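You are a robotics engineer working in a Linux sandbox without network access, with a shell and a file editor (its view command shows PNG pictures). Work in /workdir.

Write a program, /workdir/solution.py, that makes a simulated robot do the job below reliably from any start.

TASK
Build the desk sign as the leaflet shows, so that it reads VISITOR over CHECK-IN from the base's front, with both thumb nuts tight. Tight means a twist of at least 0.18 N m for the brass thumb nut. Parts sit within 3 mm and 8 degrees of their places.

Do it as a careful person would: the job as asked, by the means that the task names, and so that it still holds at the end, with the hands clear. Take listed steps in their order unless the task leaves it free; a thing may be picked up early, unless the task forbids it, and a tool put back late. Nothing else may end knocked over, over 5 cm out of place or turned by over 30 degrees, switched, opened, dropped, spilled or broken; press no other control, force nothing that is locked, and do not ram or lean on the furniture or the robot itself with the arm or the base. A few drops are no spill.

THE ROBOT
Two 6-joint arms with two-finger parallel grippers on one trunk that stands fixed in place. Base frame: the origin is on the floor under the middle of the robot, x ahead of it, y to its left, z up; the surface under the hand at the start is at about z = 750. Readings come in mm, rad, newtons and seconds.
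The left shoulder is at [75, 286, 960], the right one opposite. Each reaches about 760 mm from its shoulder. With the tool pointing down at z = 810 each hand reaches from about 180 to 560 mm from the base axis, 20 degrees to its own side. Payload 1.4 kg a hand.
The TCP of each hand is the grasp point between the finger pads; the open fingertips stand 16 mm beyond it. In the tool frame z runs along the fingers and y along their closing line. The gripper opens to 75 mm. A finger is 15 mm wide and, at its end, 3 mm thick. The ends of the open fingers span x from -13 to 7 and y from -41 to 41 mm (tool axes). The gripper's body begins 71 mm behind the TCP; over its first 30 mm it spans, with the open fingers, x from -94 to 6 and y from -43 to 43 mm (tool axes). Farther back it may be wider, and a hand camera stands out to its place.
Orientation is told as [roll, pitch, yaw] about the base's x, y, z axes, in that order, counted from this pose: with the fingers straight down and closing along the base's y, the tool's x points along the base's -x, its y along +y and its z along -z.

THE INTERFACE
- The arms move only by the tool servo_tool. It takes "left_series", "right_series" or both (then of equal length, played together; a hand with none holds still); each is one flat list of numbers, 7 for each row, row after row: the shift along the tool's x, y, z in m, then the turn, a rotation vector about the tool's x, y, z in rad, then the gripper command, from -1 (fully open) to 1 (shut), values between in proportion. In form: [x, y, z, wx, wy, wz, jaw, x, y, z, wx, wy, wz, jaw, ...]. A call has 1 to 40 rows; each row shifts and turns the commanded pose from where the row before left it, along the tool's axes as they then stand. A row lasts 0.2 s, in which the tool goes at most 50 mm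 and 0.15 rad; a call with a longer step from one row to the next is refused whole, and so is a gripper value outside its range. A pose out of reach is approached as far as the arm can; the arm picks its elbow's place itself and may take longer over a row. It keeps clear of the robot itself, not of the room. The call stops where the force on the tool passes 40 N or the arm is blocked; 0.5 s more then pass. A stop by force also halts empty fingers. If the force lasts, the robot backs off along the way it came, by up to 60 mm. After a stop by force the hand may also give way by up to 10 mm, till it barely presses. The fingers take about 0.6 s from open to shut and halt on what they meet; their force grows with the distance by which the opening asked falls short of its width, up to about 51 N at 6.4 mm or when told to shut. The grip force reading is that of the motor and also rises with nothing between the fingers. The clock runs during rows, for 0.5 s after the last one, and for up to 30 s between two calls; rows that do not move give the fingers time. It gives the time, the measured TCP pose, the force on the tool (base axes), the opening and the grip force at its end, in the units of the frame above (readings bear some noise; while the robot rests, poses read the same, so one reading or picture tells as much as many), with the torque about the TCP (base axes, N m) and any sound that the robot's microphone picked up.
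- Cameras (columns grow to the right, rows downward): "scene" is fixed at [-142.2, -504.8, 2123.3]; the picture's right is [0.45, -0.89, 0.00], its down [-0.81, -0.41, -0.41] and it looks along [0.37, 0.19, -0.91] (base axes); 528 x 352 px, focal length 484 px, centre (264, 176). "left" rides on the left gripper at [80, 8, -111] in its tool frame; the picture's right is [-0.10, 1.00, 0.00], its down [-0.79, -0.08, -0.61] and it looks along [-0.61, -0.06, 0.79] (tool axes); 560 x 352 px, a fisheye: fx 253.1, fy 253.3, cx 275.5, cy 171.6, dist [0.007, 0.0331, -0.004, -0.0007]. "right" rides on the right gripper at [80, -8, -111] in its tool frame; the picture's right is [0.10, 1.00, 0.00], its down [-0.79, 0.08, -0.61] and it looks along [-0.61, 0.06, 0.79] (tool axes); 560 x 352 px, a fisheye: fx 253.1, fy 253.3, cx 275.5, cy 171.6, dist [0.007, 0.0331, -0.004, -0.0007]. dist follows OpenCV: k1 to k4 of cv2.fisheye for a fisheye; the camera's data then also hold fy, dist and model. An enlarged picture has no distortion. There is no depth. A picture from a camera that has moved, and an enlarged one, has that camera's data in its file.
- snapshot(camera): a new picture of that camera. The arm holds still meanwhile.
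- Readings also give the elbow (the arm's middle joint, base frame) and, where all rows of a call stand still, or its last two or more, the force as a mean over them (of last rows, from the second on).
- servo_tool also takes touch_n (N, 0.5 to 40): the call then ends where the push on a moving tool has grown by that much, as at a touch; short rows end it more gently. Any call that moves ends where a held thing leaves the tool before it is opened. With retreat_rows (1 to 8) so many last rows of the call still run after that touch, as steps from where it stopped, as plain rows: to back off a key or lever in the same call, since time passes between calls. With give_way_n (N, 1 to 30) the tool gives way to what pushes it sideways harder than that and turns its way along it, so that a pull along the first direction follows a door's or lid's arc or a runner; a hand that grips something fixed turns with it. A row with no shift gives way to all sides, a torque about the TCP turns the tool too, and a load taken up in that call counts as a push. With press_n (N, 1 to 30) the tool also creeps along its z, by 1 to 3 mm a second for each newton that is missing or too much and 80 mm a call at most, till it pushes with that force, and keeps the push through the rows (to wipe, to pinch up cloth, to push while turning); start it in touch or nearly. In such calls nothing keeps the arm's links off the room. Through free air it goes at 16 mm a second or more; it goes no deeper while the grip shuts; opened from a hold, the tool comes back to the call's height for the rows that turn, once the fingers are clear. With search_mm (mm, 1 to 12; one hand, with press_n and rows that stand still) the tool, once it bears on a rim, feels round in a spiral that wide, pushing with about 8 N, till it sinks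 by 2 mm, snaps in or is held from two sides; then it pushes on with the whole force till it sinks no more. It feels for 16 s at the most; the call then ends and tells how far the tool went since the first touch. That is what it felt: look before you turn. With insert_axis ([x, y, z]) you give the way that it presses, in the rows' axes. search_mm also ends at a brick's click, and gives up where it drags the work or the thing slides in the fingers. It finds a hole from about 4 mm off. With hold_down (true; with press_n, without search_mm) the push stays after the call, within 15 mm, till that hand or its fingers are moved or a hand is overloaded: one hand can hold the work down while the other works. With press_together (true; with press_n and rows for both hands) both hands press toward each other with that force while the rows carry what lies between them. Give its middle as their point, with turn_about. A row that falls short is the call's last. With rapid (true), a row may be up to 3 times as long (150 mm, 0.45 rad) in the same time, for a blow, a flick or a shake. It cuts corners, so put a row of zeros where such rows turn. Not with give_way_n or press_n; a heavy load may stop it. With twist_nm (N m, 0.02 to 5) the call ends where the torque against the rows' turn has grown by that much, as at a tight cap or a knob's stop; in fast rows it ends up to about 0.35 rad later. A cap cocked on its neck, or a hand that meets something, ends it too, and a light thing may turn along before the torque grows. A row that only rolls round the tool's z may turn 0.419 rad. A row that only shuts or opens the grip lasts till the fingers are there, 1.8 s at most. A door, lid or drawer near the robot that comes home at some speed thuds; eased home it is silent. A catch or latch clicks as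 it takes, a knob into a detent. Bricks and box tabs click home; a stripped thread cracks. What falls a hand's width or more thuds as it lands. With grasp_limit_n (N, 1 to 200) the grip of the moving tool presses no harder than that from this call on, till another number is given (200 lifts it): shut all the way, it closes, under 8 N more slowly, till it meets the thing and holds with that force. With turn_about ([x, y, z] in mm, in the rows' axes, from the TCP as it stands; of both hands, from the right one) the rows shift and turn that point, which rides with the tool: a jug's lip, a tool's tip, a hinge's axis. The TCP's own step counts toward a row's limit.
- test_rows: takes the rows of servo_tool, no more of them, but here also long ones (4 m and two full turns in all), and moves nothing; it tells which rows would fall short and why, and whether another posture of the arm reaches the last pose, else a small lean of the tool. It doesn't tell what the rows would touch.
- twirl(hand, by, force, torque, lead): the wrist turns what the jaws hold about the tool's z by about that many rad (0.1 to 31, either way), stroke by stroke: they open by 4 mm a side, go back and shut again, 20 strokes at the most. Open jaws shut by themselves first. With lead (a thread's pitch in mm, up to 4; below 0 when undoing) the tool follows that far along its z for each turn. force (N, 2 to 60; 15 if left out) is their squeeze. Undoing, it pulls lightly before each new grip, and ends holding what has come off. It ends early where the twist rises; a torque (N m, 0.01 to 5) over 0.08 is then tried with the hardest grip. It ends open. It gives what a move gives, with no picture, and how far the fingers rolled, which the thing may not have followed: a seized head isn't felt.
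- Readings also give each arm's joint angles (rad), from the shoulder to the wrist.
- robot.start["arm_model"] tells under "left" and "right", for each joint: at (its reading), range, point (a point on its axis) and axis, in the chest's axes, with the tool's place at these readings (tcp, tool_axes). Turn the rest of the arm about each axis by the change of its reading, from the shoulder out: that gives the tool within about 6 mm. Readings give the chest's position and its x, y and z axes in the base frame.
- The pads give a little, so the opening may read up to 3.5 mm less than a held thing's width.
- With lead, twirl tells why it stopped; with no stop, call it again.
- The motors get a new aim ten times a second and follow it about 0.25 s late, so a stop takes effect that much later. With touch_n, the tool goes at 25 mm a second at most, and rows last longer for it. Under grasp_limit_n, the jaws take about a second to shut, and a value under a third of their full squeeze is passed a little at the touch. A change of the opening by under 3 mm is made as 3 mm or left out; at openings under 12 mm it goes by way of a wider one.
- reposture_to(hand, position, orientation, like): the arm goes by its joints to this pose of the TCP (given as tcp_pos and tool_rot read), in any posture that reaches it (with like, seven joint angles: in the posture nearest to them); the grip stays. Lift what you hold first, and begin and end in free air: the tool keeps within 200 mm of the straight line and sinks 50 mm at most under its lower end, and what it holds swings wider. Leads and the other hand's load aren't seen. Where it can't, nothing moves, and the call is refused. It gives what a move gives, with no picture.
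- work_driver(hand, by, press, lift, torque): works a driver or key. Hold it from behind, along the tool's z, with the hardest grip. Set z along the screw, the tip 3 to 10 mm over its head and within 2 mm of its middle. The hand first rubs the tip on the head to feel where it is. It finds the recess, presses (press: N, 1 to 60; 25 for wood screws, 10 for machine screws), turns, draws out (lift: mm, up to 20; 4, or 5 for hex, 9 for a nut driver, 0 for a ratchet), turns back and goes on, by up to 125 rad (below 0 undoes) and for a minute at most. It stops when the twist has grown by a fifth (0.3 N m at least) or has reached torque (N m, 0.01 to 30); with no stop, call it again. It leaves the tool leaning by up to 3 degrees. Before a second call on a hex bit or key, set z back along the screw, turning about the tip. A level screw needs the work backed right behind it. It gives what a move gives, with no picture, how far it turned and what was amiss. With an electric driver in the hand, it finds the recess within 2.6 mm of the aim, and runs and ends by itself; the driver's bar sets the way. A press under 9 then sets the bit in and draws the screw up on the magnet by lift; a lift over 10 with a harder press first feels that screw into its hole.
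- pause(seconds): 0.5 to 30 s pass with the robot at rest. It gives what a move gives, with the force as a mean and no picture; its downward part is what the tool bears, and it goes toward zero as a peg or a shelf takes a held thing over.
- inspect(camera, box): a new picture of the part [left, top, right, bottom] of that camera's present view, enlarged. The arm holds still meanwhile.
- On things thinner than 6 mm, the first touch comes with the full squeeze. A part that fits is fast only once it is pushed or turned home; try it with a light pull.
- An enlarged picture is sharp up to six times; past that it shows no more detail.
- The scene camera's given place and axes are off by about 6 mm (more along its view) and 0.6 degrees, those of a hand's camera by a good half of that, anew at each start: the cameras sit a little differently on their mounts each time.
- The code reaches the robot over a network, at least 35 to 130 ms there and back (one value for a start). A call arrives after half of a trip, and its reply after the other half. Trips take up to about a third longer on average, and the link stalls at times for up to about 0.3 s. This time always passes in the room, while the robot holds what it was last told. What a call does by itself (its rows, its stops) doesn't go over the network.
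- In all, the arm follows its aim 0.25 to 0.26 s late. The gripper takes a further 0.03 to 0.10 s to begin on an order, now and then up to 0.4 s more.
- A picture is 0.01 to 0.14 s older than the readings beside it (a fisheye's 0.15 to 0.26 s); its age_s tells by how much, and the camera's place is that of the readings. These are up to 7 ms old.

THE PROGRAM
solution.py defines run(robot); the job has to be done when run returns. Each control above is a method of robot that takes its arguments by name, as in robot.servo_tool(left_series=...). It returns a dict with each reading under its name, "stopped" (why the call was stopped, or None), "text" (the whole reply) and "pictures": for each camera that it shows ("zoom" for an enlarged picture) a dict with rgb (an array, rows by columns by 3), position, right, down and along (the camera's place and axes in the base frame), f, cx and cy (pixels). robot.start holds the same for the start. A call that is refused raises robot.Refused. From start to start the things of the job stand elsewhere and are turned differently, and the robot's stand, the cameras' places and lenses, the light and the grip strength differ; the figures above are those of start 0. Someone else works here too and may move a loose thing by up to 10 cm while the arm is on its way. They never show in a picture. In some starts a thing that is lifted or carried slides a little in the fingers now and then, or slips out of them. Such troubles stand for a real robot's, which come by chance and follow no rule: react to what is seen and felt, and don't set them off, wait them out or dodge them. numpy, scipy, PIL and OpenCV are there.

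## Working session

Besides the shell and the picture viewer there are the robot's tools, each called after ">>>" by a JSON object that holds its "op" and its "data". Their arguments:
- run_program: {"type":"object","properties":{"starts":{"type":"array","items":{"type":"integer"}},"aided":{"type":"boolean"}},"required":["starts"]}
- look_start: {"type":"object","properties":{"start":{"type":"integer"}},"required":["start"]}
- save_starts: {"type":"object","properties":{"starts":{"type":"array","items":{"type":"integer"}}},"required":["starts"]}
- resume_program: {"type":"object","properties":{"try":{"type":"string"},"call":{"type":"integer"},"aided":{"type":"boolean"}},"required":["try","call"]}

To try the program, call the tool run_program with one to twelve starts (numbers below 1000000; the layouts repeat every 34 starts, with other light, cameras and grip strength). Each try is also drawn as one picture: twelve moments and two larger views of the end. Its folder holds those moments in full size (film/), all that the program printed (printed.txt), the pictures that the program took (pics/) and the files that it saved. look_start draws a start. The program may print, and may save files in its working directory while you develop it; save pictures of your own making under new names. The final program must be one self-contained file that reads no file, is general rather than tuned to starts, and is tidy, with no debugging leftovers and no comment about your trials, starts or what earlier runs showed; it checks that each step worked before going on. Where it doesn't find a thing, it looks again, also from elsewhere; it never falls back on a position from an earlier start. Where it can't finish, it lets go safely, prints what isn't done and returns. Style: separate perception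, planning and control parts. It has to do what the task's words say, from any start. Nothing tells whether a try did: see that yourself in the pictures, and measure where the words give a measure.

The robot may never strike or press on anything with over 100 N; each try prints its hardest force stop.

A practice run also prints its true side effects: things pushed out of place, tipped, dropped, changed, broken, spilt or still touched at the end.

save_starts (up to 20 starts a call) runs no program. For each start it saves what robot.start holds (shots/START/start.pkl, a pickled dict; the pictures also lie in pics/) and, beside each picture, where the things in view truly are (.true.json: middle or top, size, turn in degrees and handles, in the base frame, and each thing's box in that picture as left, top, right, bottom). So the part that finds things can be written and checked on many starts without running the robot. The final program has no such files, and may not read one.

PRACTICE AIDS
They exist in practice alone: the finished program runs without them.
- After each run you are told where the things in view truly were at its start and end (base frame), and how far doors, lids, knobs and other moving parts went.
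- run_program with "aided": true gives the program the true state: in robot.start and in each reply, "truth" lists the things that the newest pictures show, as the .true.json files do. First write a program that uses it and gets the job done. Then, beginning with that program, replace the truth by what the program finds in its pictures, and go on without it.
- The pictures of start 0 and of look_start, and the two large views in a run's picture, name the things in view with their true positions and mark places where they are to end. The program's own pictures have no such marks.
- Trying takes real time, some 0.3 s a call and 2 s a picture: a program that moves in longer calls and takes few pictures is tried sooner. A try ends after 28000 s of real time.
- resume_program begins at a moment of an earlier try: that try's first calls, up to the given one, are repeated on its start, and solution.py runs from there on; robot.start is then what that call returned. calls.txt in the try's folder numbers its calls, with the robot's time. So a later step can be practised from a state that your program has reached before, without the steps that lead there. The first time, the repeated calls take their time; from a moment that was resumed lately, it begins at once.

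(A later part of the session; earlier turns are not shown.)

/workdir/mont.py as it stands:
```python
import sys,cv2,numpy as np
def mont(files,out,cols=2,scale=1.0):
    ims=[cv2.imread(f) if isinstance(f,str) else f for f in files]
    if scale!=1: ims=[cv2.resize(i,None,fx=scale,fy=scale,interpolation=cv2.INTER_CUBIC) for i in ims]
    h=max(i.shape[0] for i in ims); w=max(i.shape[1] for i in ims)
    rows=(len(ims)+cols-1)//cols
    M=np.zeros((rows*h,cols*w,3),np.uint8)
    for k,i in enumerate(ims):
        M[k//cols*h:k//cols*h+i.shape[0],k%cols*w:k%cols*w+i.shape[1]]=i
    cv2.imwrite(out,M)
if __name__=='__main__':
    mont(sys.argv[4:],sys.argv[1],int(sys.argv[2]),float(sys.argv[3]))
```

```bash
cd /workdir && cat runs/033_start39/log.txt | cut -c1-170 | grep -v "confirm\|as_seen\|in hand" | head -330 | awk 'NR<22 || NR>118'
```

```text
  760.2 #355 STEP put_rail True
  760.2 #355  pick right Rail@[ 516 -150  764] [ 515.7 -150.3  763.9] z[ 0. -0.  1.] yaw-0 w28 z[ 0.  0. -1.] tip[   0. -115.   -6.] c0.0
  773.8 #361    trim 3.3
  777.1 #363   held gap 27.5
  791.5 #370    trim 1.7
  793.3 #371   mount [138.7 151.1] gap 27.5
  795.4 #372   mount [140.2 139.5] gap 27.5
  798.6 #373   mount [139.6 136.2] gap 27.5
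  807.7 #378   mount [112.3 126.3] gap 27.5
  810.0 #379   mount [112.4 111.9] gap 27.5
  812.8 #380   mount [112.4 111.1] gap 27.5
  817.9 #382   mount [62.6 62.8] gap 27.5
  825.6 #387   rise Rail@[ 360 -150  813] 2.0 fit 0.82
  829.2 #389   rise Rail@[ 360 -150  813] 0.6 fit 0.96
  829.2 #389 STEP put_tile VISITOR 0
  829.2 #389  pick left TileV@[357 311 774] [356.7 310.9 774. ] z[-0.  0.  1.] yaw-81 w12 z[ 0. -0. -1.] tip[0. 0. 0.] c0.0
  849.1 #396    trim 1.9
  852.2 #398   held gap 12.2
  860.0 #402    trim 3.2
  865.9 #406  set down TileV@[244 112 774] [244. 112. 774.] z[0. 0. 1.] yaw-60
  865.9 #406  pick right TileV@[244 112 774] [244. 112. 774.] z[0. 0. 1.] yaw-60 w12 z[ 0.    0.17 -0.98] tip[ 0. -7.  0.] c0.2
 1375.5 #648   held gap 27.2
 1389.8 #655   mount [138.6 150. ] gap 27.2
 1392.0 #656   mount [135.7 141.2] gap 27.2
 1395.3 #657   mount [136.9 136.7] gap 27.2
 1398.9 #659   mount [120.  117.6] gap 27.2
 1407.6 #664   rise Rail@[ 360 -150  869] -0.2 fit 0.86
 1411.0 #666   rise Rail@[ 360 -150  869] 1.2 fit 0.89
 1411.0 #666 STEP start_nut (0.0, -152.0)
 1424.0 #672   study Nut@[ 378 -400  770] [ 377.8 -400.2  770.9] z[-0. -0.  1.] yaw7 -> [ 378.4 -399.7  770.1] z[-0. -0.  1.] yaw7 fit 0.86
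 1424.0 #672  pick right Nut@[ 378 -400  770] [ 378.4 -399.7  770.1] z[-0.  0.  1.] yaw52 w25 z[ 0.  0. -1.] tip[ 0.  0. -4.] c0.0
 1441.6 #678    trim 1.8
 1444.7 #680   held gap 24.1
 1459.6 #687   thread [-0.3  0.5 -4.8] gap 24.1 M -0.07 1
 1461.5 #688   thread [-0.8  0.1 -6.8] gap 24.1 M 0.02 1
 1471.2 #690   thread [-0.1  1.3 -7.5] gap 24.1 M 0.07 29
 1475.5 #693 STEP tighten_nut (0.0, -152.0)
 1497.3 #701   turn 32.2 (aim 31.6) M 0.1 gap 25.5 at [ 1.2 -0.2  9.3]
 1501.4 #702   turn -39.7 (aim -40.4) M 0.1 gap 25.5 at [ 1.3 -1.3  9.1]
 1505.5 #703   turn -112.0 (aim -112.4) M 0.09 gap 25.5 at [-0.1 -1.3  8.8]
 1523.1 #708   turn 32.4 (aim 31.6) M 0.1 gap 24.8 at [0.6 0.2 7.8]
 1527.2 #709   turn -39.5 (aim -40.4) M 0.07 gap 24.8 at [ 1.  -1.2  7.9]
 1531.4 #710   turn -112.0 (aim -112.4) M 0.1 gap 24.8 at [-0.3 -1.4  7.5]
 1549.1 #715   turn 32.4 (aim 31.6) M 0.13 gap 25.2 at [1.  0.1 8.7]
 1553.2 #716   turn -39.5 (aim -40.4) M 0.1 gap 25.2 at [ 1.4 -1.2  8.5]
 1557.4 #717   turn -111.8 (aim -112.4) M 0.09 gap 25.2 at [-0.5 -1.5  7.9]
 1576.5 #723   turn 32.0 (aim 31.6) M 0.09 gap 24.8 at [ 0.8 -0.   9.4]
 1580.6 #724   turn -39.8 (aim -40.4) M 0.07 gap 24.8 at [ 1.1 -1.1  9.4]
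 1584.6 #725   turn -112.0 (aim -112.4) M 0.08 gap 24.8 at [-0.2 -1.3  9.2]
 1603.5 #731   turn 32.6 (aim 31.6) M 0.07 gap 25.2 at [-0.1 -0.4  9. ]
 1607.6 #732   turn -39.6 (aim -40.4) M 0.08 gap 25.2 at [ 0.4 -1.1  9. ]
 1611.9 #733   turn -111.7 (aim -112.4) M 0.07 gap 25.2 at [ 0.3 -1.   8.6]
 1630.3 #739   turn 31.5 (aim 31.6) M 0.09 gap 25.2 at [-1.2 -2.2  8.6]
 1634.4 #740   turn -40.2 (aim -40.4) M 0.11 gap 25.2 at [-0.3 -0.7  8.7]
 1638.5 #741   turn -111.9 (aim -112.4) M 0.04 gap 25.2 at [ 0.9 -0.6  8.4]
 1657.4 #747   turn 32.0 (aim 31.6) M 0.08 gap 25.2 at [-1.4 -2.4  8.8]
 1661.5 #748   turn -39.8 (aim -40.4) M 0.1 gap 25.2 at [-1.3  0.3  8.9]
 1665.5 #749   turn -111.9 (aim -112.4) M 0.06 gap 24.8 at [ 1.3 -0.1  8.3]
 1684.2 #755   turn 31.8 (aim 31.6) M 0.07 gap 25.2 at [-0.9 -1.9  8.1]
 1688.3 #756   turn -39.8 (aim -40.4) M 0.08 gap 25.2 at [-0.3 -0.3  7.9]
 1692.3 #757   turn -111.9 (aim -112.4) M 0.08 gap 25.2 at [ 1.  -1.   7.5]
 1710.6 #763   turn 31.8 (aim 31.6) M 0.05 gap 24.8 at [-1.3 -2.5  7.7]
 1714.7 #764   turn -39.5 (aim -40.4) M 0.13 gap 24.8 at [-0.7 -0.1  7.9]
 1718.9 #765   turn -112.1 (aim -112.4) M 0.1 gap 24.8 at [-1.4 -4.7  7.8]
 1736.6 #770   turn 32.8 (aim 31.6) M 0.2 gap 24.8 at [ 0.5 -0.7  7.8]
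 1736.6 #770  tighten [0.1  0.1  0.09 0.1  0.07 0.1  0.13 0.1  0.09 0.09 0.07 0.08 0.07 0.08 0.07 0.09 0.11 0.04 0.08 0.1  0.06 0.07 0.08 0.08 0.05 0.13 0.1 ]
 1744.0 #775   turn 38.7 (aim 36.8) M 0.26 gap 24.5 at [-0.1 -0.1  8.5]
 1745.8 #776   turn 38.0 (aim 36.1) M 0.28 gap 24.5 at [-0.1  0.4  8.5]
 1747.7 #777   turn 37.3 (aim 35.4) M 0.26 gap 24.5 at [-0.1 -0.8  8.8]
 1749.5 #778   turn 36.8 (aim 34.7) M 0.29 gap 24.5 at [-0.  -0.8  8.7]
 1751.4 #779   turn 36.1 (aim 34.2) M 0.27 gap 24.5 at [-0.1 -0.8  8.7]
 1753.2 #780   turn 35.7 (aim 33.5) M 0.26 gap 24.5 at [-0.1 -0.8  8.7]
 1755.1 #781   turn 35.2 (aim 33.1) M 0.26 gap 24.5 at [-0.2 -0.8  8.8]
 1756.9 #782   turn 34.6 (aim 32.6) M 0.28 gap 24.5 at [-0.4 -0.8  8.8]
 1758.8 #783   turn 34.0 (aim 32.0) M 0.29 gap 24.5 at [-0.  -0.5  8.8]
 1760.6 #784   turn 33.5 (aim 31.4) M 0.32 gap 24.5 at [-0.  -0.6  8.8]
 1762.4 #785   turn 33.0 (aim 30.9) M 0.3 gap 24.5 at [-0.  -0.6  8.7]
 1764.3 #786   turn 32.6 (aim 30.4) M 0.29 gap 24.5 at [-0.1 -0.6  8.7]
 1766.1 #787   turn 32.1 (aim 30.0) M 0.3 gap 24.5 at [-0.  -0.6  8.7]
 1768.0 #788   turn 31.7 (aim 29.5) M 0.26 gap 24.5 at [-0.  -0.5  8.6]
 1769.8 #789   turn 31.2 (aim 29.1) M 0.29 gap 24.5 at [ 0.1 -0.5  8.6]
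 1771.7 #790   turn 30.8 (aim 28.6) M 0.27 gap 24.5 at [-0.  -0.5  8.7]
 1773.5 #791   turn 30.4 (aim 28.2) M 0.34 gap 24.5 at [ 0.  -0.5  8.6]
 1775.3 #792   turn 29.8 (aim 27.8) M 0.28 gap 24.1 at [ 0.1 -0.4  8.6]
 1777.2 #793   turn 29.3 (aim 27.2) M 0.3 gap 24.1 at [-0.  -0.4  8.7]
 1779.0 #794   turn 28.9 (aim 26.7) M 0.32 gap 24.1 at [ 0.1 -0.4  8.6]
 1780.9 #795   turn 28.5 (aim 26.3) M 0.32 gap 24.1 at [ 0.1 -0.4  8.6]
 1782.7 #796   turn 28.1 (aim 25.9) M 0.28 gap 24.1 at [ 0.1 -0.4  8.6]
 1784.6 #797   turn 27.7 (aim 25.5) M 0.29 gap 24.1 at [ 0.1 -0.4  8.6]
 1786.4 #798   turn 27.3 (aim 25.1) M 0.34 gap 24.1 at [ 0.1 -0.4  8.7]
 1788.3 #799   turn 27.0 (aim 24.7) M 0.32 gap 24.1 at [ 0.1 -0.3  8.7]
 1790.1 #800   turn 26.6 (aim 24.4) M 0.31 gap 24.1 at [-0.  -0.4  8.7]
 1792.0 #801   turn 26.2 (aim 24.0) M 0.32 gap 24.1 at [-0.  -0.4  8.7]
 1793.8 #802   turn 25.8 (aim 23.6) M 0.28 gap 24.1 at [ 0.2 -0.3  8.8]
 1795.6 #803   turn 25.5 (aim 23.2) M 0.32 gap 24.1 at [-0.2 -0.5  8.8]
 1797.5 #804   turn 25.1 (aim 22.9) M 0.33 gap 24.1 at [-0.  -0.5  8.8]
 1799.3 #805   turn 24.7 (aim 22.5) M 0.34 gap 24.1 at [-0.1 -0.4  8.8]
 1801.2 #806   turn 24.3 (aim 22.1) M 0.33 gap 24.1 at [-0.1 -0.3  8.8]
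 1803.0 #807   turn 24.1 (aim 21.7) M 0.34 gap 24.1 at [-0.1 -0.2  8.8]
 1804.8 #808   turn 23.7 (aim 21.5) M 0.31 gap 24.1 at [-0.5 -0.5  8.9]
 1806.7 #809   turn 23.4 (aim 21.1) M 0.29 gap 24.1 at [-0.2 -0.5  8.8]
 1808.5 #810   turn 23.1 (aim 20.8) M 0.28 gap 24.1 at [-0.2 -0.6  8.8]
 1810.4 #811   turn 22.8 (aim 20.5) M 0.33 gap 24.1 at [-0.3 -0.5  8.8]
 1812.2 #812   turn 22.5 (aim 20.2) M 0.32 gap 24.1 at [-0.2 -0.4  8.8]
 1814.0 #813   turn 22.2 (aim 19.9) M 0.36 gap 24.1 at [-0.2 -0.4  8.8]
 1815.9 #814   turn 21.9 (aim 19.6) M 0.38 gap 24.1 at [-0.3 -0.3  8.8]
 1817.7 #815   turn 21.6 (aim 19.3) M 0.3 gap 24.1 at [-0.3 -0.2  8.8]
 1819.6 #816   turn 21.2 (aim 19.0) M 0.26 gap 24.1 at [-0.3 -0.4  8.8]
 1821.4 #817   turn 21.0 (aim 18.6) M 0.3 gap 24.1 at [-0.1 -0.4  8.9]
 1823.3 #818   turn 20.7 (aim 18.4) M 0.29 gap 24.1 at [-0.4 -0.3  8.9]
 1825.1 #819   turn 20.4 (aim 18.1) M 0.37 gap 24.1 at [-0.2 -0.2  8.9]
 1827.0 #820   turn 20.0 (aim 17.8) M 0.33 gap 24.1 at [-0.3 -0.3  8.8]
 1828.8 #821   turn 19.8 (aim 17.4) M 0.31 gap 24.1 at [-0.4 -0.3  8.9]
 1830.6 #822   turn 19.5 (aim 17.2) M 0.33 gap 24.1 at [-0.4 -0.4  8.9]
 1832.5 #823   turn 19.2 (aim 16.9) M 0.32 gap 24.1 at [-0.2 -0.3  8.8]
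 1834.3 #824   turn 19.0 (aim 16.6) M 0.38 gap 24.1 at [-0.2  0.   8.8]
 1834.3 #824  tight True
 1843.0 #829   rise Nut@[ 359 -302  888] 0.3 fit 0.91
 1843.0 #829 STEP start_nut (0.0, 152.0)
 1857.0 #835   study Nut@[385  85 770] [384.1  84.1 771.1] z[0. 0. 1.] yaw6 -> [384.9  84.9 769.9] z[0. 0. 1.] yaw6 fit 0.88
 1857.0 #835  pick left Nut@[385  85 770] [384.9  84.9 769.9] z[ 0. -0.  1.] yaw36 w25 z[ 0.  0. -1.] tip[ 0.  0. -4.] c0.0
 1879.2 #843   held gap 24.8
 1897.1 #852   thread [ 0.5 -0.4  0.2] gap 24.8 M 0.05 1
 1899.0 #853   thread [ 0.4 -0.4 -0.3] gap 24.8 M 0.0 1
 1908.5 #855   thread [-0.5 -1.8 -7.5] gap 24.8 M 0.1 29
 1913.2 #858 STEP tighten_nut (0.0, 152.0)
 1935.3 #866   turn -11.9 (aim -12.8) M 0.11 gap 24.8 at [-0.2  0.3 10.1]
 1939.3 #867   turn -84.0 (aim -84.8) M 0.05 gap 24.8 at [ 0.3 -1.   9.5]
 1943.6 #868   turn -156.4 (aim -156.8) M 0.07 gap 24.8 at [-0.9 -1.8  9.5]
 1961.1 #873   turn -12.0 (aim -12.8) M 0.09 gap 25.2 at [0.5 0.2 8.9]
 1965.1 #874   turn -84.8 (aim -84.8) M 0.12 gap 25.2 at [ 0.4 -1.9  8.5]
 1969.4 #875   turn -156.7 (aim -156.8) M 0.06 gap 25.2 at [-1.4 -2.   8.7]
 1987.1 #880   turn -12.1 (aim -12.8) M 0.1 gap 25.2 at [0.4 0.5 7.5]
 1991.1 #881   turn -84.8 (aim -84.8) M 0.07 gap 25.2 at [ 0.5 -1.5  7.3]
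 1995.4 #882   turn -156.7 (aim -156.8) M 0.06 gap 25.2 at [-1.1 -1.4  6.9]
 2013.0 #887   turn -12.5 (aim -12.8) M 0.07 gap 25.2 at [2.1 0.1 8.8]
 2017.1 #888   turn -84.8 (aim -84.8) M 0.1 gap 25.2 at [ 0.6 -3.6  8.2]
 2021.3 #889   turn -157.0 (aim -156.8) M 0.14 gap 24.8 at [-2.2 -2.6  8. ]
 2039.5 #894   turn -12.3 (aim -12.8) M 0.08 gap 25.5 at [-0.4  0.5  6.7]
 2043.5 #895   turn -84.8 (aim -84.8) M 0.09 gap 25.5 at [-0.  -1.9  6.6]
 2047.8 #896   turn -156.9 (aim -156.8) M 0.04 gap 25.5 at [-1.5 -2.   6.2]
 2066.1 #901   turn -12.3 (aim -12.8) M 0.08 gap 25.2 at [-1.6  0.8  8.9]
 2070.3 #902   turn -84.2 (aim -84.8) M 0.11 gap 24.8 at [0.  0.2 8.4]
 2074.4 #903   turn -156.4 (aim -156.8) M 0.12 gap 24.8 at [ 0.3 -1.1  8.2]
 2092.2 #908   turn -12.3 (aim -12.8) M 0.08 gap 25.2 at [-1.   1.   7.9]
 2096.3 #909   turn -84.1 (aim -84.8) M 0.1 gap 25.2 at [ 0.2 -0.7  7.6]
 2100.6 #910   turn -156.7 (aim -156.8) M 0.11 gap 25.2 at [ 0.1 -1.4  7.2]
 2118.4 #915   turn -12.3 (aim -12.8) M 0.05 gap 25.2 at [-0.3  0.4  9.2]
 2122.5 #916   turn -84.5 (aim -84.8) M 0.1 gap 25.2 at [ 0.3 -0.6  9.3]
 2126.5 #917   turn -156.4 (aim -156.8) M 0.1 gap 25.2 at [-0.3 -1.4  8.6]
 2144.6 #922   turn -12.3 (aim -12.8) M 0.07 gap 25.2 at [-0.4  0.7  8.8]
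 2148.6 #923   turn -84.4 (aim -84.8) M 0.08 gap 25.2 at [0.8 0.1 8.9]
 2152.7 #924   turn -156.5 (aim -156.8) M 0.08 gap 24.8 at [ 0.8 -0.6  8.5]
 2170.5 #929   turn -12.4 (aim -12.8) M 0.09 gap 25.2 at [0.1 0.7 7.2]
 2174.6 #930   turn -83.8 (aim -84.8) M 0.18 gap 24.8 at [ 0.6 -1.3  7.3]
 2174.6 #930  tighten [0.11 0.05 0.07 0.09 0.12 0.06 0.1  0.07 0.06 0.07 0.1  0.14 0.08 0.09 0.04 0.08 0.11 0.12 0.08 0.1  0.11 0.05 0.1  0.1  0.07 0.08 0.08 0.09]
 2184.2 #935   turn -6.5 (aim -7.6) M 0.18 gap 24.8 at [-1.2  1.   7.2]
 2186.1 #936   turn -7.5 (aim -9.1) M 0.28 gap 24.8 at [-1.1  1.   7.5]
 2187.9 #937   turn -8.4 (aim -10.1) M 0.23 gap 24.8 at [-1.1  0.9  7.4]
 2189.7 #938   turn -9.5 (aim -11.0) M 0.29 gap 24.8 at [-1.3  0.9  7.4]
 2191.6 #939   turn -10.3 (aim -12.1) M 0.27 gap 24.8 at [-1.   1.2  7.5]
 2193.4 #940   turn -11.2 (aim -12.9) M 0.23 gap 24.8 at [-0.9  1.8  7.6]
 2195.3 #941   turn -11.9 (aim -13.8) M 0.27 gap 24.8 at [-1.   1.3  7.8]
 2197.1 #942   turn -12.6 (aim -14.5) M 0.31 gap 24.8 at [-0.8  1.3  7.5]
 2198.9 #943   turn -13.2 (aim -15.2) M 0.29 gap 24.8 at [-1.4  0.9  7.5]
 2200.8 #944   turn -13.8 (aim -15.8) M 0.32 gap 24.8 at [-0.7  1.6  7.6]
 2202.6 #945   turn -14.6 (aim -16.4) M 0.33 gap 24.8 at [-1.3  1.2  7.4]
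 2204.5 #946   turn -15.1 (aim -17.2) M 0.33 gap 24.8 at [-1.3  1.2  7.4]
 2206.3 #947   turn -15.6 (aim -17.7) M 0.34 gap 24.8 at [-1.2  1.2  7.3]
 2208.2 #948   turn -16.1 (aim -18.2) M 0.34 gap 24.8 at [-0.6  1.5  7.6]
 2210.0 #949   turn -16.7 (aim -18.7) M 0.28 gap 24.8 at [-1.   1.2  7.6]
 2211.9 #950   turn -17.3 (aim -19.3) M 0.28 gap 24.8 at [-1.1  1.1  7.6]
 2213.7 #951   turn -17.8 (aim -19.9) M 0.3 gap 24.8 at [-1.2  1.1  7.6]
 2215.5 #952   turn -18.2 (aim -20.4) M 0.33 gap 24.8 at [-1.   1.3  7.4]
 2217.4 #953   turn -18.7 (aim -20.8) M 0.32 gap 24.8 at [-1.1  1.1  7.4]
 2219.2 #954   turn -19.1 (aim -21.3) M 0.28 gap 24.8 at [-1.   1.   7.3]
 2221.1 #955   turn -19.7 (aim -21.7) M 0.3 gap 24.8 at [-1.3  1.3  7.4]
 2222.9 #956   turn -20.0 (aim -22.3) M 0.34 gap 24.8 at [-0.5  1.2  7.7]
 2224.7 #957   turn -20.5 (aim -22.6) M 0.34 gap 24.8 at [-0.6  1.   7.7]
 2226.6 #958   turn -20.8 (aim -23.1) M 0.35 gap 24.8 at [-0.6  0.9  7.7]
 2228.4 #959   turn -21.3 (aim -23.4) M 0.33 gap 24.8 at [-0.5  1.2  7.7]
 2230.3 #960   turn -21.7 (aim -23.9) M 0.36 gap 24.8 at [-0.6  1.   7.7]
 2232.1 #961   turn -22.1 (aim -24.3) M 0.33 gap 24.8 at [-0.6  1.   7.7]
 2234.0 #962   turn -22.5 (aim -24.7) M 0.31 gap 24.8 at [-0.5  1.1  7.6]
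 2235.8 #963   turn -22.9 (aim -25.1) M 0.35 gap 24.8 at [-0.6  0.9  7.7]
 2237.7 #964   turn -23.3 (aim -25.5) M 0.37 gap 24.8 at [-0.6  0.8  7.7]
 2239.5 #965   turn -23.7 (aim -25.9) M 0.34 gap 24.8 at [-0.6  0.9  7.7]
 2241.3 #966   turn -24.2 (aim -26.3) M 0.33 gap 24.8 at [-0.6  1.   7.7]
 2243.2 #967   turn -24.5 (aim -26.8) M 0.31 gap 24.8 at [-0.5  0.9  7.7]
 2245.0 #968   turn -24.9 (aim -27.1) M 0.31 gap 24.8 at [-0.5  0.8  7.7]
 2246.8 #969   turn -25.3 (aim -27.5) M 0.32 gap 24.8 at [-0.6  0.9  7.7]
 2248.7 #970   turn -25.6 (aim -27.9) M 0.36 gap 24.8 at [-0.5  1.1  7.7]
 2250.5 #971   turn -26.1 (aim -28.2) M 0.36 gap 24.8 at [-0.8  1.   7.7]
 2252.4 #972   turn -26.5 (aim -28.7) M 0.32 gap 24.8 at [-0.8  1.1  7.6]
 2254.2 #973   turn -26.8 (aim -29.1) M 0.35 gap 24.8 at [-0.7  1.1  7.5]
 2256.1 #974   turn -27.1 (aim -29.4) M 0.31 gap 24.8 at [-0.7  1.1  7.5]
 2257.9 #975   turn -27.4 (aim -29.7) M 0.36 gap 24.8 at [-0.6  1.2  7.5]
 2259.7 #976   turn -27.7 (aim -30.0) M 0.36 gap 24.8 at [-0.4  1.4  7.5]
 2261.6 #977   turn -28.0 (aim -30.3) M 0.31 gap 24.8 at [-0.4  1.4  7.5]
 2263.4 #978   turn -28.3 (aim -30.6) M 0.33 gap 24.8 at [-0.5  1.2  7.5]
 2265.2 #979   turn -28.7 (aim -30.9) M 0.35 gap 24.8 at [-0.6  1.1  7.5]
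 2267.1 #980   turn -29.1 (aim -31.3) M 0.39 gap 24.8 at [-0.5  1.2  7.6]
 2267.1 #980  tight True
 2274.3 #985   rise Nut@[360   2 887] -0.1 fit 0.91
```

View /workdir/runs/033_start39/film.png

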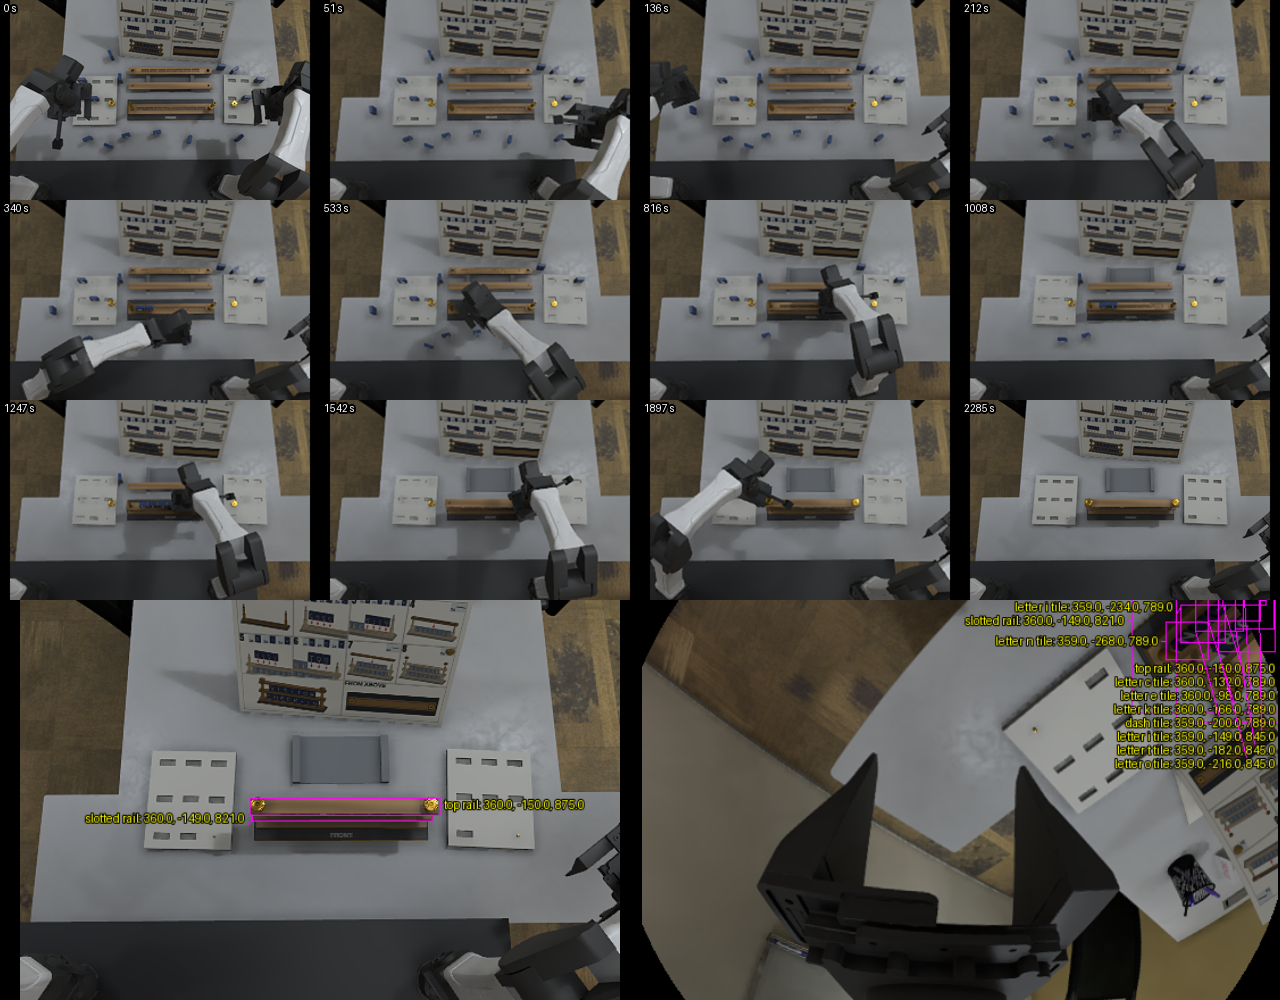

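```bash
cd /workdir && for s in 34 32 31 3; do echo == $s; grep -B2 -A1 "TROUBLE a tile is not where" runs/032_start$s/log.txt | cut -c1-190 | grep -v "STEP\|^--" | head -14; done; ls runs/032_start34/d*confirm.jpg
```

```text
== 34
  153.8 #69   read Tile@[ 153 -596  774] ('N', False)
  153.8 #69  pick left TileC@[185 -85 774] [185.3 -84.6 774. ] z[-0. -0.  1.] yaw171 w30 z[ 0.  0. -1.] tip[0. 0. 0.] c0.5
  165.8 #72 TROUBLE a tile is not where it was TileC@[185 -85 774] < confirm _conf pick handle advance fetch put_tile
  165.8 #72   confirm TileC@[185 -85 774] fit 0.00 [0. 0. 0. 0. 0. 0.]
  418.4 #179   read Tile@[183 -85 775] ('C', False)
  418.4 #179  pick left TileC@[183 -85 775] [183.  -85.2 774.7] z[-0.  0.  1.] yaw173 w30 z[ 0.  0. -1.] tip[0. 0. 0.] c0.5
  433.9 #182 TROUBLE a tile is not where it was TileC@[183 -85 775] < confirm _conf pick handle advance fetch put_tile
  433.9 #182   confirm TileC@[183 -85 775] fit 0.00 [0. 0. 0. 0. 0. 0.]
  469.8 #194   read Tile@[182 -84 774] ('C', False)
  469.8 #194  pick left TileC@[182 -84 774] [182.5 -83.9 774.4] z[-0.  0.  1.] yaw172 w30 z[ 0.  0. -1.] tip[0. 0. 0.] c0.5
  485.8 #197 TROUBLE a tile is not where it was TileC@[182 -84 774] < confirm _conf pick handle advance fetch put_tile
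  485.8 #197   confirm TileC@[182 -84 774] fit 0.00 [0. 0. 0. 0. 0. 0.]
  558.9 #223   read Tile@[184 -85 774] ('C', False)
  558.9 #223  pick left TileC@[184 -85 774] [183.8 -84.6 774.5] z[-0. -0.  1.] yaw171 w30 z[ 0.  0. -1.] tip[0. 0. 0.] c0.5
== 32
  642.6 #308  pick right TileN@[ 321 -593  774] [ 320.9 -593.   774. ] z[-0. -0.  1.] yaw-18 w12 z[ 0.   -0.17 -0.98] tip[ 0. -4. 15.] c2.2
  648.9 #310 TROUBLE a tile is not where it was TileN@[ 324 -593  774] < confirm _conf pick handle advance fetch put_tile
  648.9 #310   confirm TileN@[ 324 -593  774] fit 0.46 [-0.   0.   0.6  2.7 -0.2  0.5]
== 31
  759.2 #348  set down Tile-@[220  64 774] [220.  64. 774.] z[0. 0. 1.] yaw-90
  759.2 #348  pick right Tile-@[220  64 774] [220.  64. 774.] z[0. 0. 1.] yaw-90 w12 z[ 0.    0.17 -0.98] tip[ 0. -8.  7.] c0.7
  770.5 #351 TROUBLE a tile is not where it was Tile-@[220  64 774] < confirm _conf pick handle advance fetch put_tile
  770.5 #351   confirm Tile-@[220  64 774] fit 0.00 [0. 0. 0. 0. 0. 0.]
  872.9 #397  set down Tile-@[220  64 774] [220.  64. 774.] z[0. 0. 1.] yaw-60
  872.9 #397  pick right Tile-@[220  64 774] [220.  64. 774.] z[0. 0. 1.] yaw-60 w12 z[ 0.    0.17 -0.98] tip[ 0. -8.  7.] c0.7
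  883.4 #400 TROUBLE a tile is not where it was Tile-@[237  69 774] < confirm _conf pick handle advance fetch put_tile
  883.4 #400   confirm Tile-@[237  69 774] fit 0.73 [ 0.   0.  -0.4 17.4  4.7  0.2]
== 3
  337.2 #162  set down TileE@[496 232 774] [496. 232. 774.] z[0. 0. 1.] yaw180
  337.2 #162  pick left TileE@[496 232 774] [496. 232. 774.] z[0. 0. 1.] yaw180 w12 z[ 0. -0. -1.] tip[0. 0. 0.] c0.0
  342.7 #164 TROUBLE a tile is not where it was TileE@[495 231 774] < confirm _conf pick handle advance fetch put_tile
  342.7 #164   confirm TileE@[495 231 774] fit 0.30 [-0.  -0.  -0.5 -0.7 -0.7  0. ]
runs/032_start34/d0072_confirm.jpg
runs/032_start34/d0182_confirm.jpg
runs/032_start34/d0197_confirm.jpg
runs/032_start34/d0226_confirm.jpg
runs/032_start34/d0241_confirm.jpg
runs/032_start34/d0256_confirm.jpg
runs/032_start34/d0306_confirm.jpg
```

```bash
cd /workdir && python - <<'E'
import cv2, numpy as np
from mont import mont
fs=['032_start34/d0072','032_start34/d0182','032_start32/d0310','032_start31/d0351','032_start31/d0400','032_start3/d0164']
ims=[cv2.resize(cv2.imread(f'runs/{f}_confirm.jpg'),(700,440),interpolation=cv2.INTER_AREA) for f in fs]
mont(ims,'v/a.png',2)
E
```

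```text
(no output)
```

View /workdir/v/a.png

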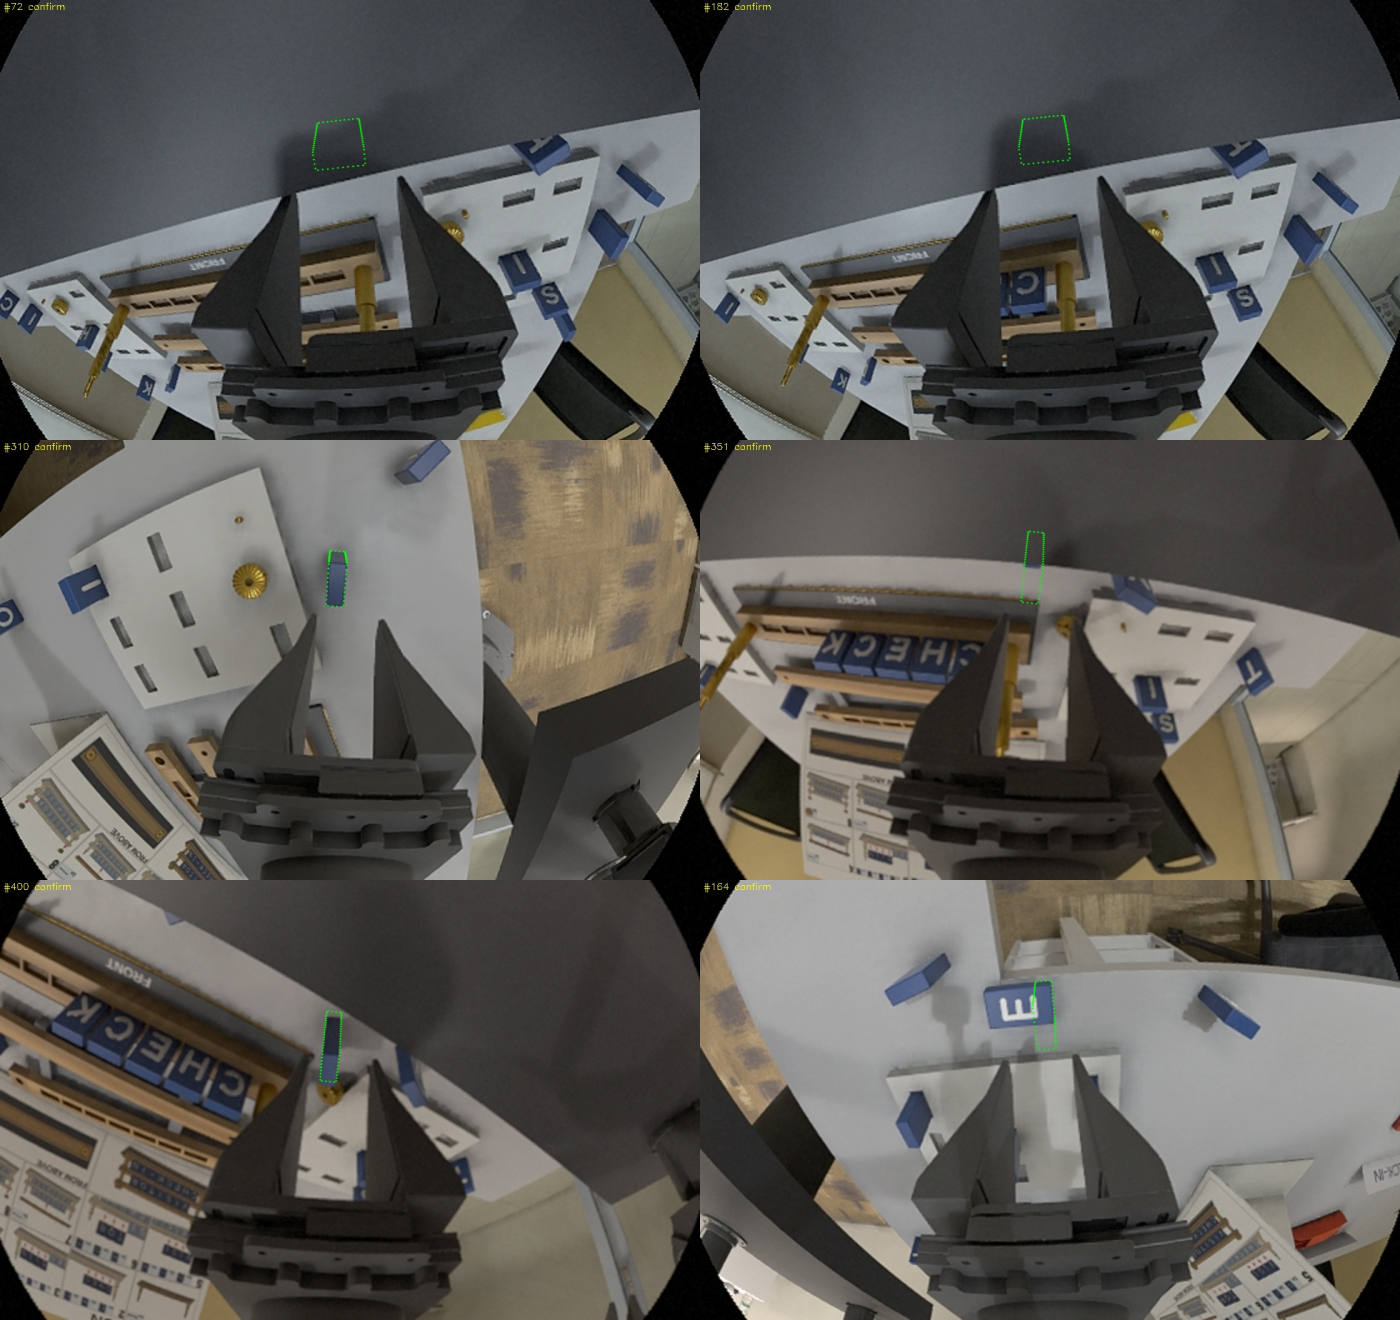

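```bash
cd /workdir && awk '{n=substr($2,2)+0} n>=325 && n<=420' runs/032_start31/log.txt | cut -c1-200; echo; awk '{n=substr($2,2)+0} n>=140 && n<=240' runs/032_start3/log.txt | cut -c1-200
```

```text
   Tray [352. 200. 750.] z[0. 0. 1.] yaw0
   Tile [357.4 303.6 774. ] z[-0.  0.  1.] yaw-87
   Tile [350.2 199.5 779.3] z[ 0. -0.  1.] yaw-0
  713.7 #326   in hand fit 0.89 (tool axes) [-0.   0.6  0.  -0.6  0.4 -0.4]
  723.8 #332  set down Tile-@[496 208 774] [496. 208. 774.] z[0. 0. 1.] yaw-60
  723.8 #332 STEP put_tile CHECK-IN 5
  723.8 #332  pick left Tile-@[496 208 774] [496. 208. 774.] z[0. 0. 1.] yaw-60 w12 z[ 0.    0.17 -0.98] tip[ 0. -0.  0.] c0.0
  731.8 #334   confirm Tile-@[499 204 774] fit 0.90 [-0.  -0.  -1.1  3.  -3.7 -0.2]
  740.5 #338    trim 1.8
  743.4 #340   held gap 11.9
  748.8 #342   in hand fit 0.88 (tool axes) [  0.   -5.5  -0.  -15.4  -0.3  11.8]
  759.2 #348  set down Tile-@[220  64 774] [220.  64. 774.] z[0. 0. 1.] yaw-90
  759.2 #348  pick right Tile-@[220  64 774] [220.  64. 774.] z[0. 0. 1.] yaw-90 w12 z[ 0.    0.17 -0.98] tip[ 0. -8.  7.] c0.7
  770.5 #351 TROUBLE a tile is not where it was Tile-@[220  64 774] < confirm _conf pick handle advance fetch put_tile
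  770.5 #351   confirm Tile-@[220  64 774] fit 0.00 [0. 0. 0. 0. 0. 0.]
  770.5 #351 STEP recover
  775.8 #354  search Tile [220.  64. 774.]
  790.9 #362  now ['Rail@[ 404 -101  764]', 'Rail@[478 -76 764]', 'TileI@[186 -57 774]', 'TileT@[309 319 774]', 'TileV@[221 137 774]', 'TileR@[526 154 774]', 'TileI@[ 424 -452  779]', 'TileO@[ 464 -27
  790.9 #362 STEP put_tile CHECK-IN 5
  805.1 #365   read Tile@[193  64 766] ('-', False)
  805.1 #365  pick left Tile-@[193  64 766] [192.7  63.6 766.4] z[-0. -1. -0.] yaw-90 w12 z[0. 1. 0.] tip[0. 9. 0.] c0.0
  813.5 #367   confirm Tile-@[192  64 766] fit 0.99 [-0.  -0.   0.8 -0.9 -0.   0. ]
  824.3 #373   held gap 11.9
  829.6 #375   in hand fit 0.91 (tool axes) [ 0.   0.7 -0.  -1.3 -0.4  1.9]
  833.1 #377    trim 2.4
  838.8 #381  set down Tile-@[496 208 765] [496. 208. 765.] z[ 0. -1.  0.] yaw-60
  838.8 #381  pick left Tile-@[496 208 765] [496. 208. 765.] z[0. 1. 0.] yaw-60 w12 z[ 0.   -0.64 -0.77] tip[0. 4. 5.] c0.5
  844.7 #383   confirm Tile-@[492 207 766] fit 0.90 [-0.  -0.   0.5 -4.1 -1.2  1.1]
  855.9 #389   held gap 11.0
  861.6 #391   in hand fit 0.48 (tool axes) [ 0.  19.3  0.   5.3  0.2  4.5]
  866.9 #393    trim 3.9
  872.9 #397  set down Tile-@[220  64 774] [220.  64. 774.] z[0. 0. 1.] yaw-60
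  872.9 #397  pick right Tile-@[220  64 774] [220.  64. 774.] z[0. 0. 1.] yaw-60 w12 z[ 0.    0.17 -0.98] tip[ 0. -8.  7.] c0.7
  883.4 #400 TROUBLE a tile is not where it was Tile-@[237  69 774] < confirm _conf pick handle advance fetch put_tile
  883.4 #400   confirm Tile-@[237  69 774] fit 0.73 [ 0.   0.  -0.4 17.4  4.7  0.2]
  883.4 #400 STEP recover
  888.9 #403  search Tile [237.36  68.73 774.23]
  915.1 #414  now ['Rail@[ 404 -101  764]', 'Rail@[478 -76 764]', 'TileI@[186 -57 774]', 'TileT@[309 319 774]', 'TileV@[221 137 774]', 'TileR@[526 154 774]', 'TileI@[ 424 -452  779]', 'TileO@[ 464 -27
  915.1 #414 STEP put_tile CHECK-IN 5
  919.2 #416   read Tile@[239  71 773] ('-', False)
  919.2 #416  pick right Tile-@[239  71 773] [238.8  71.4 772.9] z[0. 0. 1.] yaw-60 w12 z[ 0.    0.17 -0.98] tip[ 0. -8.  7.] c0.7
  930.5 #419   confirm Tile-@[241  71 773] fit 0.88 [-0.  -0.  -0.8  2.6 -0.1  0.4]

  289.1 #141   as_seen fit 0.90 [-0.  -0.7  0.9  0.1]
  289.1 #141   sits TileH@[ 409 -115  789] True [-0.5  0. ]
  289.1 #141 STEP put_tile CHECK-IN 2
  289.1 #141  pick left TileE@[574  15 774] [573.6  14.5 774. ] z[ 0. -0.  1.] yaw109 w30 z[-0.5   0.   -0.87] tip[ -6.   0. -10.] c0.5
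  299.8 #144   confirm TileE@[575  19 773] fit 0.96 [-0.  -0.   0.7  1.5  5.  -0.5]
  307.7 #148    trim 5.0
  310.6 #150   held gap 29.0
  316.4 #152   in hand fit 0.81 (tool axes) [-0.  10.7  0.  -7.8  0.   7.8]
  319.5 #154   in hand fit 0.93 (tool axes) [-0.   2.9  0.  -1.2  0.1  1.9]
  326.0 #156   in hand fit 0.98 (tool axes) [-0.   0.8  0.   0.1  0.1 -0.3]
  330.2 #158    trim 2.1
  337.2 #162  set down TileE@[496 232 774] [496. 232. 774.] z[0. 0. 1.] yaw180
  337.2 #162  pick left TileE@[496 232 774] [496. 232. 774.] z[0. 0. 1.] yaw180 w12 z[ 0. -0. -1.] tip[0. 0. 0.] c0.0
  342.7 #164 TROUBLE a tile is not where it was TileE@[495 231 774] < confirm _conf pick handle advance fetch put_tile
  342.7 #164   confirm TileE@[495 231 774] fit 0.30 [-0.  -0.  -0.5 -0.7 -0.7  0. ]
  342.7 #164 STEP recover
  348.0 #167  search Tile [495.29 231.33 774.  ]
  362.0 #175  now ['Rail@[ 505 -181  764]', 'Rail@[ 566 -183  764]', 'Tile@[628 227 774]', 'TileV@[ 309 -103  774]', 'TileI@[ 436 -634  774]', 'TileO@[ 546 -378  774]', 'TileK@[ 665 -505  774]', 'Tile
  362.0 #175 STEP put_tile CHECK-IN 2
  364.5 #177   read Tile@[477 232 756] ('E', False)
  364.5 #177  pick left TileE@[477 232 756] [476.5 231.9 756. ] z[-1. -0.  0.] yaw180 w30 z[1. 0. 0.] tip[0. 0. 0.] c4.0
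  369.8 #179   confirm TileE@[477 232 757] fit 0.90 [-0.   0.  -0.3  0.2  0.   1. ]
  378.9 #184   held gap 29.0
  381.4 #186   in hand fit 0.97 (tool axes) [ 0.   2.3 -0.   0.  -0.   0.4]
  385.6 #188    trim 2.0
  391.9 #192  set down TileE@[496 232 756] [496. 232. 756.] z[-1.  0.  0.] yaw150
  391.9 #192  pick left TileE@[496 232 756] [496. 232. 756.] z[-1.  0.  0.] yaw150 w30 z[ 0.64  0.   -0.77] tip[-2.  0.  2.] c4.0
  396.2 #194   confirm TileE@[492 234 756] fit 0.88 [ 0.   0.   0.1 -3.6  2.  -0.3]
  405.2 #198    trim 2.2
  408.7 #200   held gap 29.0
  414.9 #202   in hand fit 0.86 (tool axes) [-0.   0.3  0.  -0.1  0.2  0.7]
  423.0 #207  set down TileE@[304 -32 774] [304. -32. 774.] z[0. 0. 1.] yaw-120
  423.0 #207  pick right TileE@[304 -32 774] [304. -32. 774.] z[0. 0. 1.] yaw-120 w12 z[ 0.    0.17 -0.98] tip[ 0. -8.  7.] c0.7
  432.4 #210   confirm TileE@[308 -36 774] fit 0.96 [-0.   0.  -0.6  3.8 -4.   0.1]
  441.9 #215   held gap 12.0
  447.8 #217   in hand fit 0.86 (tool axes) [ 0.   1.2 -0.   1.2 -0.3  0.9]
  447.8 #217   as_seen fit 0.89 [0.  0.  0.7 0.4]
  453.6 #220    trim 2.2
  455.2 #221   seat 1.0  [ 0.5  5.4 -3.5]
  455.2 #222   in hand fit 0.72 (tool axes) [ 0.  33.5 -0.   6.6 -0.  14.8]
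  455.2 #222   as_seen fit 0.74 [-0.  -0.   1.   0.1]
  455.2 #222   touched [  4.   26.8 -21.2] side -1
  463.2 #223   seat 1.0  [  3.4  16.4 -16. ]
  465.4 #224   seat 1.0  [  1.   15.1 -16.5]
  469.9 #225   seat 0.3  [-36.8  10.1 -28.7]
  472.7 #226   seat 0.0  [-27.   14.6 -27.2]
  481.4 #231   as_seen fit 0.80 [-0.  -0.4  1.3 -0.1]
  481.4 #231   sits TileE@[ 409 -149  789] False [inf inf]
  484.4 #233   as_seen fit 0.86 [-0.1  1.   0.6 -0.9]
  484.4 #233   sits TileE@[ 409 -149  789] False [inf inf]
  487.6 #235   as_seen fit 0.87 [-0.1 -0.1  0.3  0.3]
  487.6 #235   sits TileE@[ 409 -149  789] False [inf inf]
  487.6 #235 TROUBLE tile E doesn't sit in its slot TileE@[ 409 -149  789] < check_tiles put_tile work run <module> _run_code
  487.6 #235 STEP recover
  492.9 #238  search Tile [ 409.45 -149.34  789.  ]
```

```bash
cd /workdir && cat q16.py; python q16.py runs/032_start31/k0342_hand.pkl runs/032_start31/k0391_hand.pkl runs/032_start3/k0152_hand.pkl runs/032_start3/k0156_hand.pkl runs/032_start3/k0217_hand.pkl runs/032_start3/k0222_hand.pkl
```

```text
from rd import *
ims=[]
for f in sys.argv[1:]:
    th,grip,p,others=U(open(f,'rb')).load(); g=find_in_hand(th,grip,p,others)
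    im=cv2.resize(p.rgb[...,::-1],None,fx=1.3,fy=1.3)
    for t in [th,*others]:
        s=p.sight(t,2,[th,*others]); e=t.outline(transform(inverse(t.pose),p.eye))
        for uv in p.project(transform(t.pose,e.points)):
            if np.abs(uv).max()<2000: cv2.circle(im,tuple(int(round(v*16)) for v in (uv+.5)*1.3-.5),14,(0,255,0),-1,cv2.LINE_AA,4)
    ims.append(im)
mont(ims,'v/b.png',2)
```

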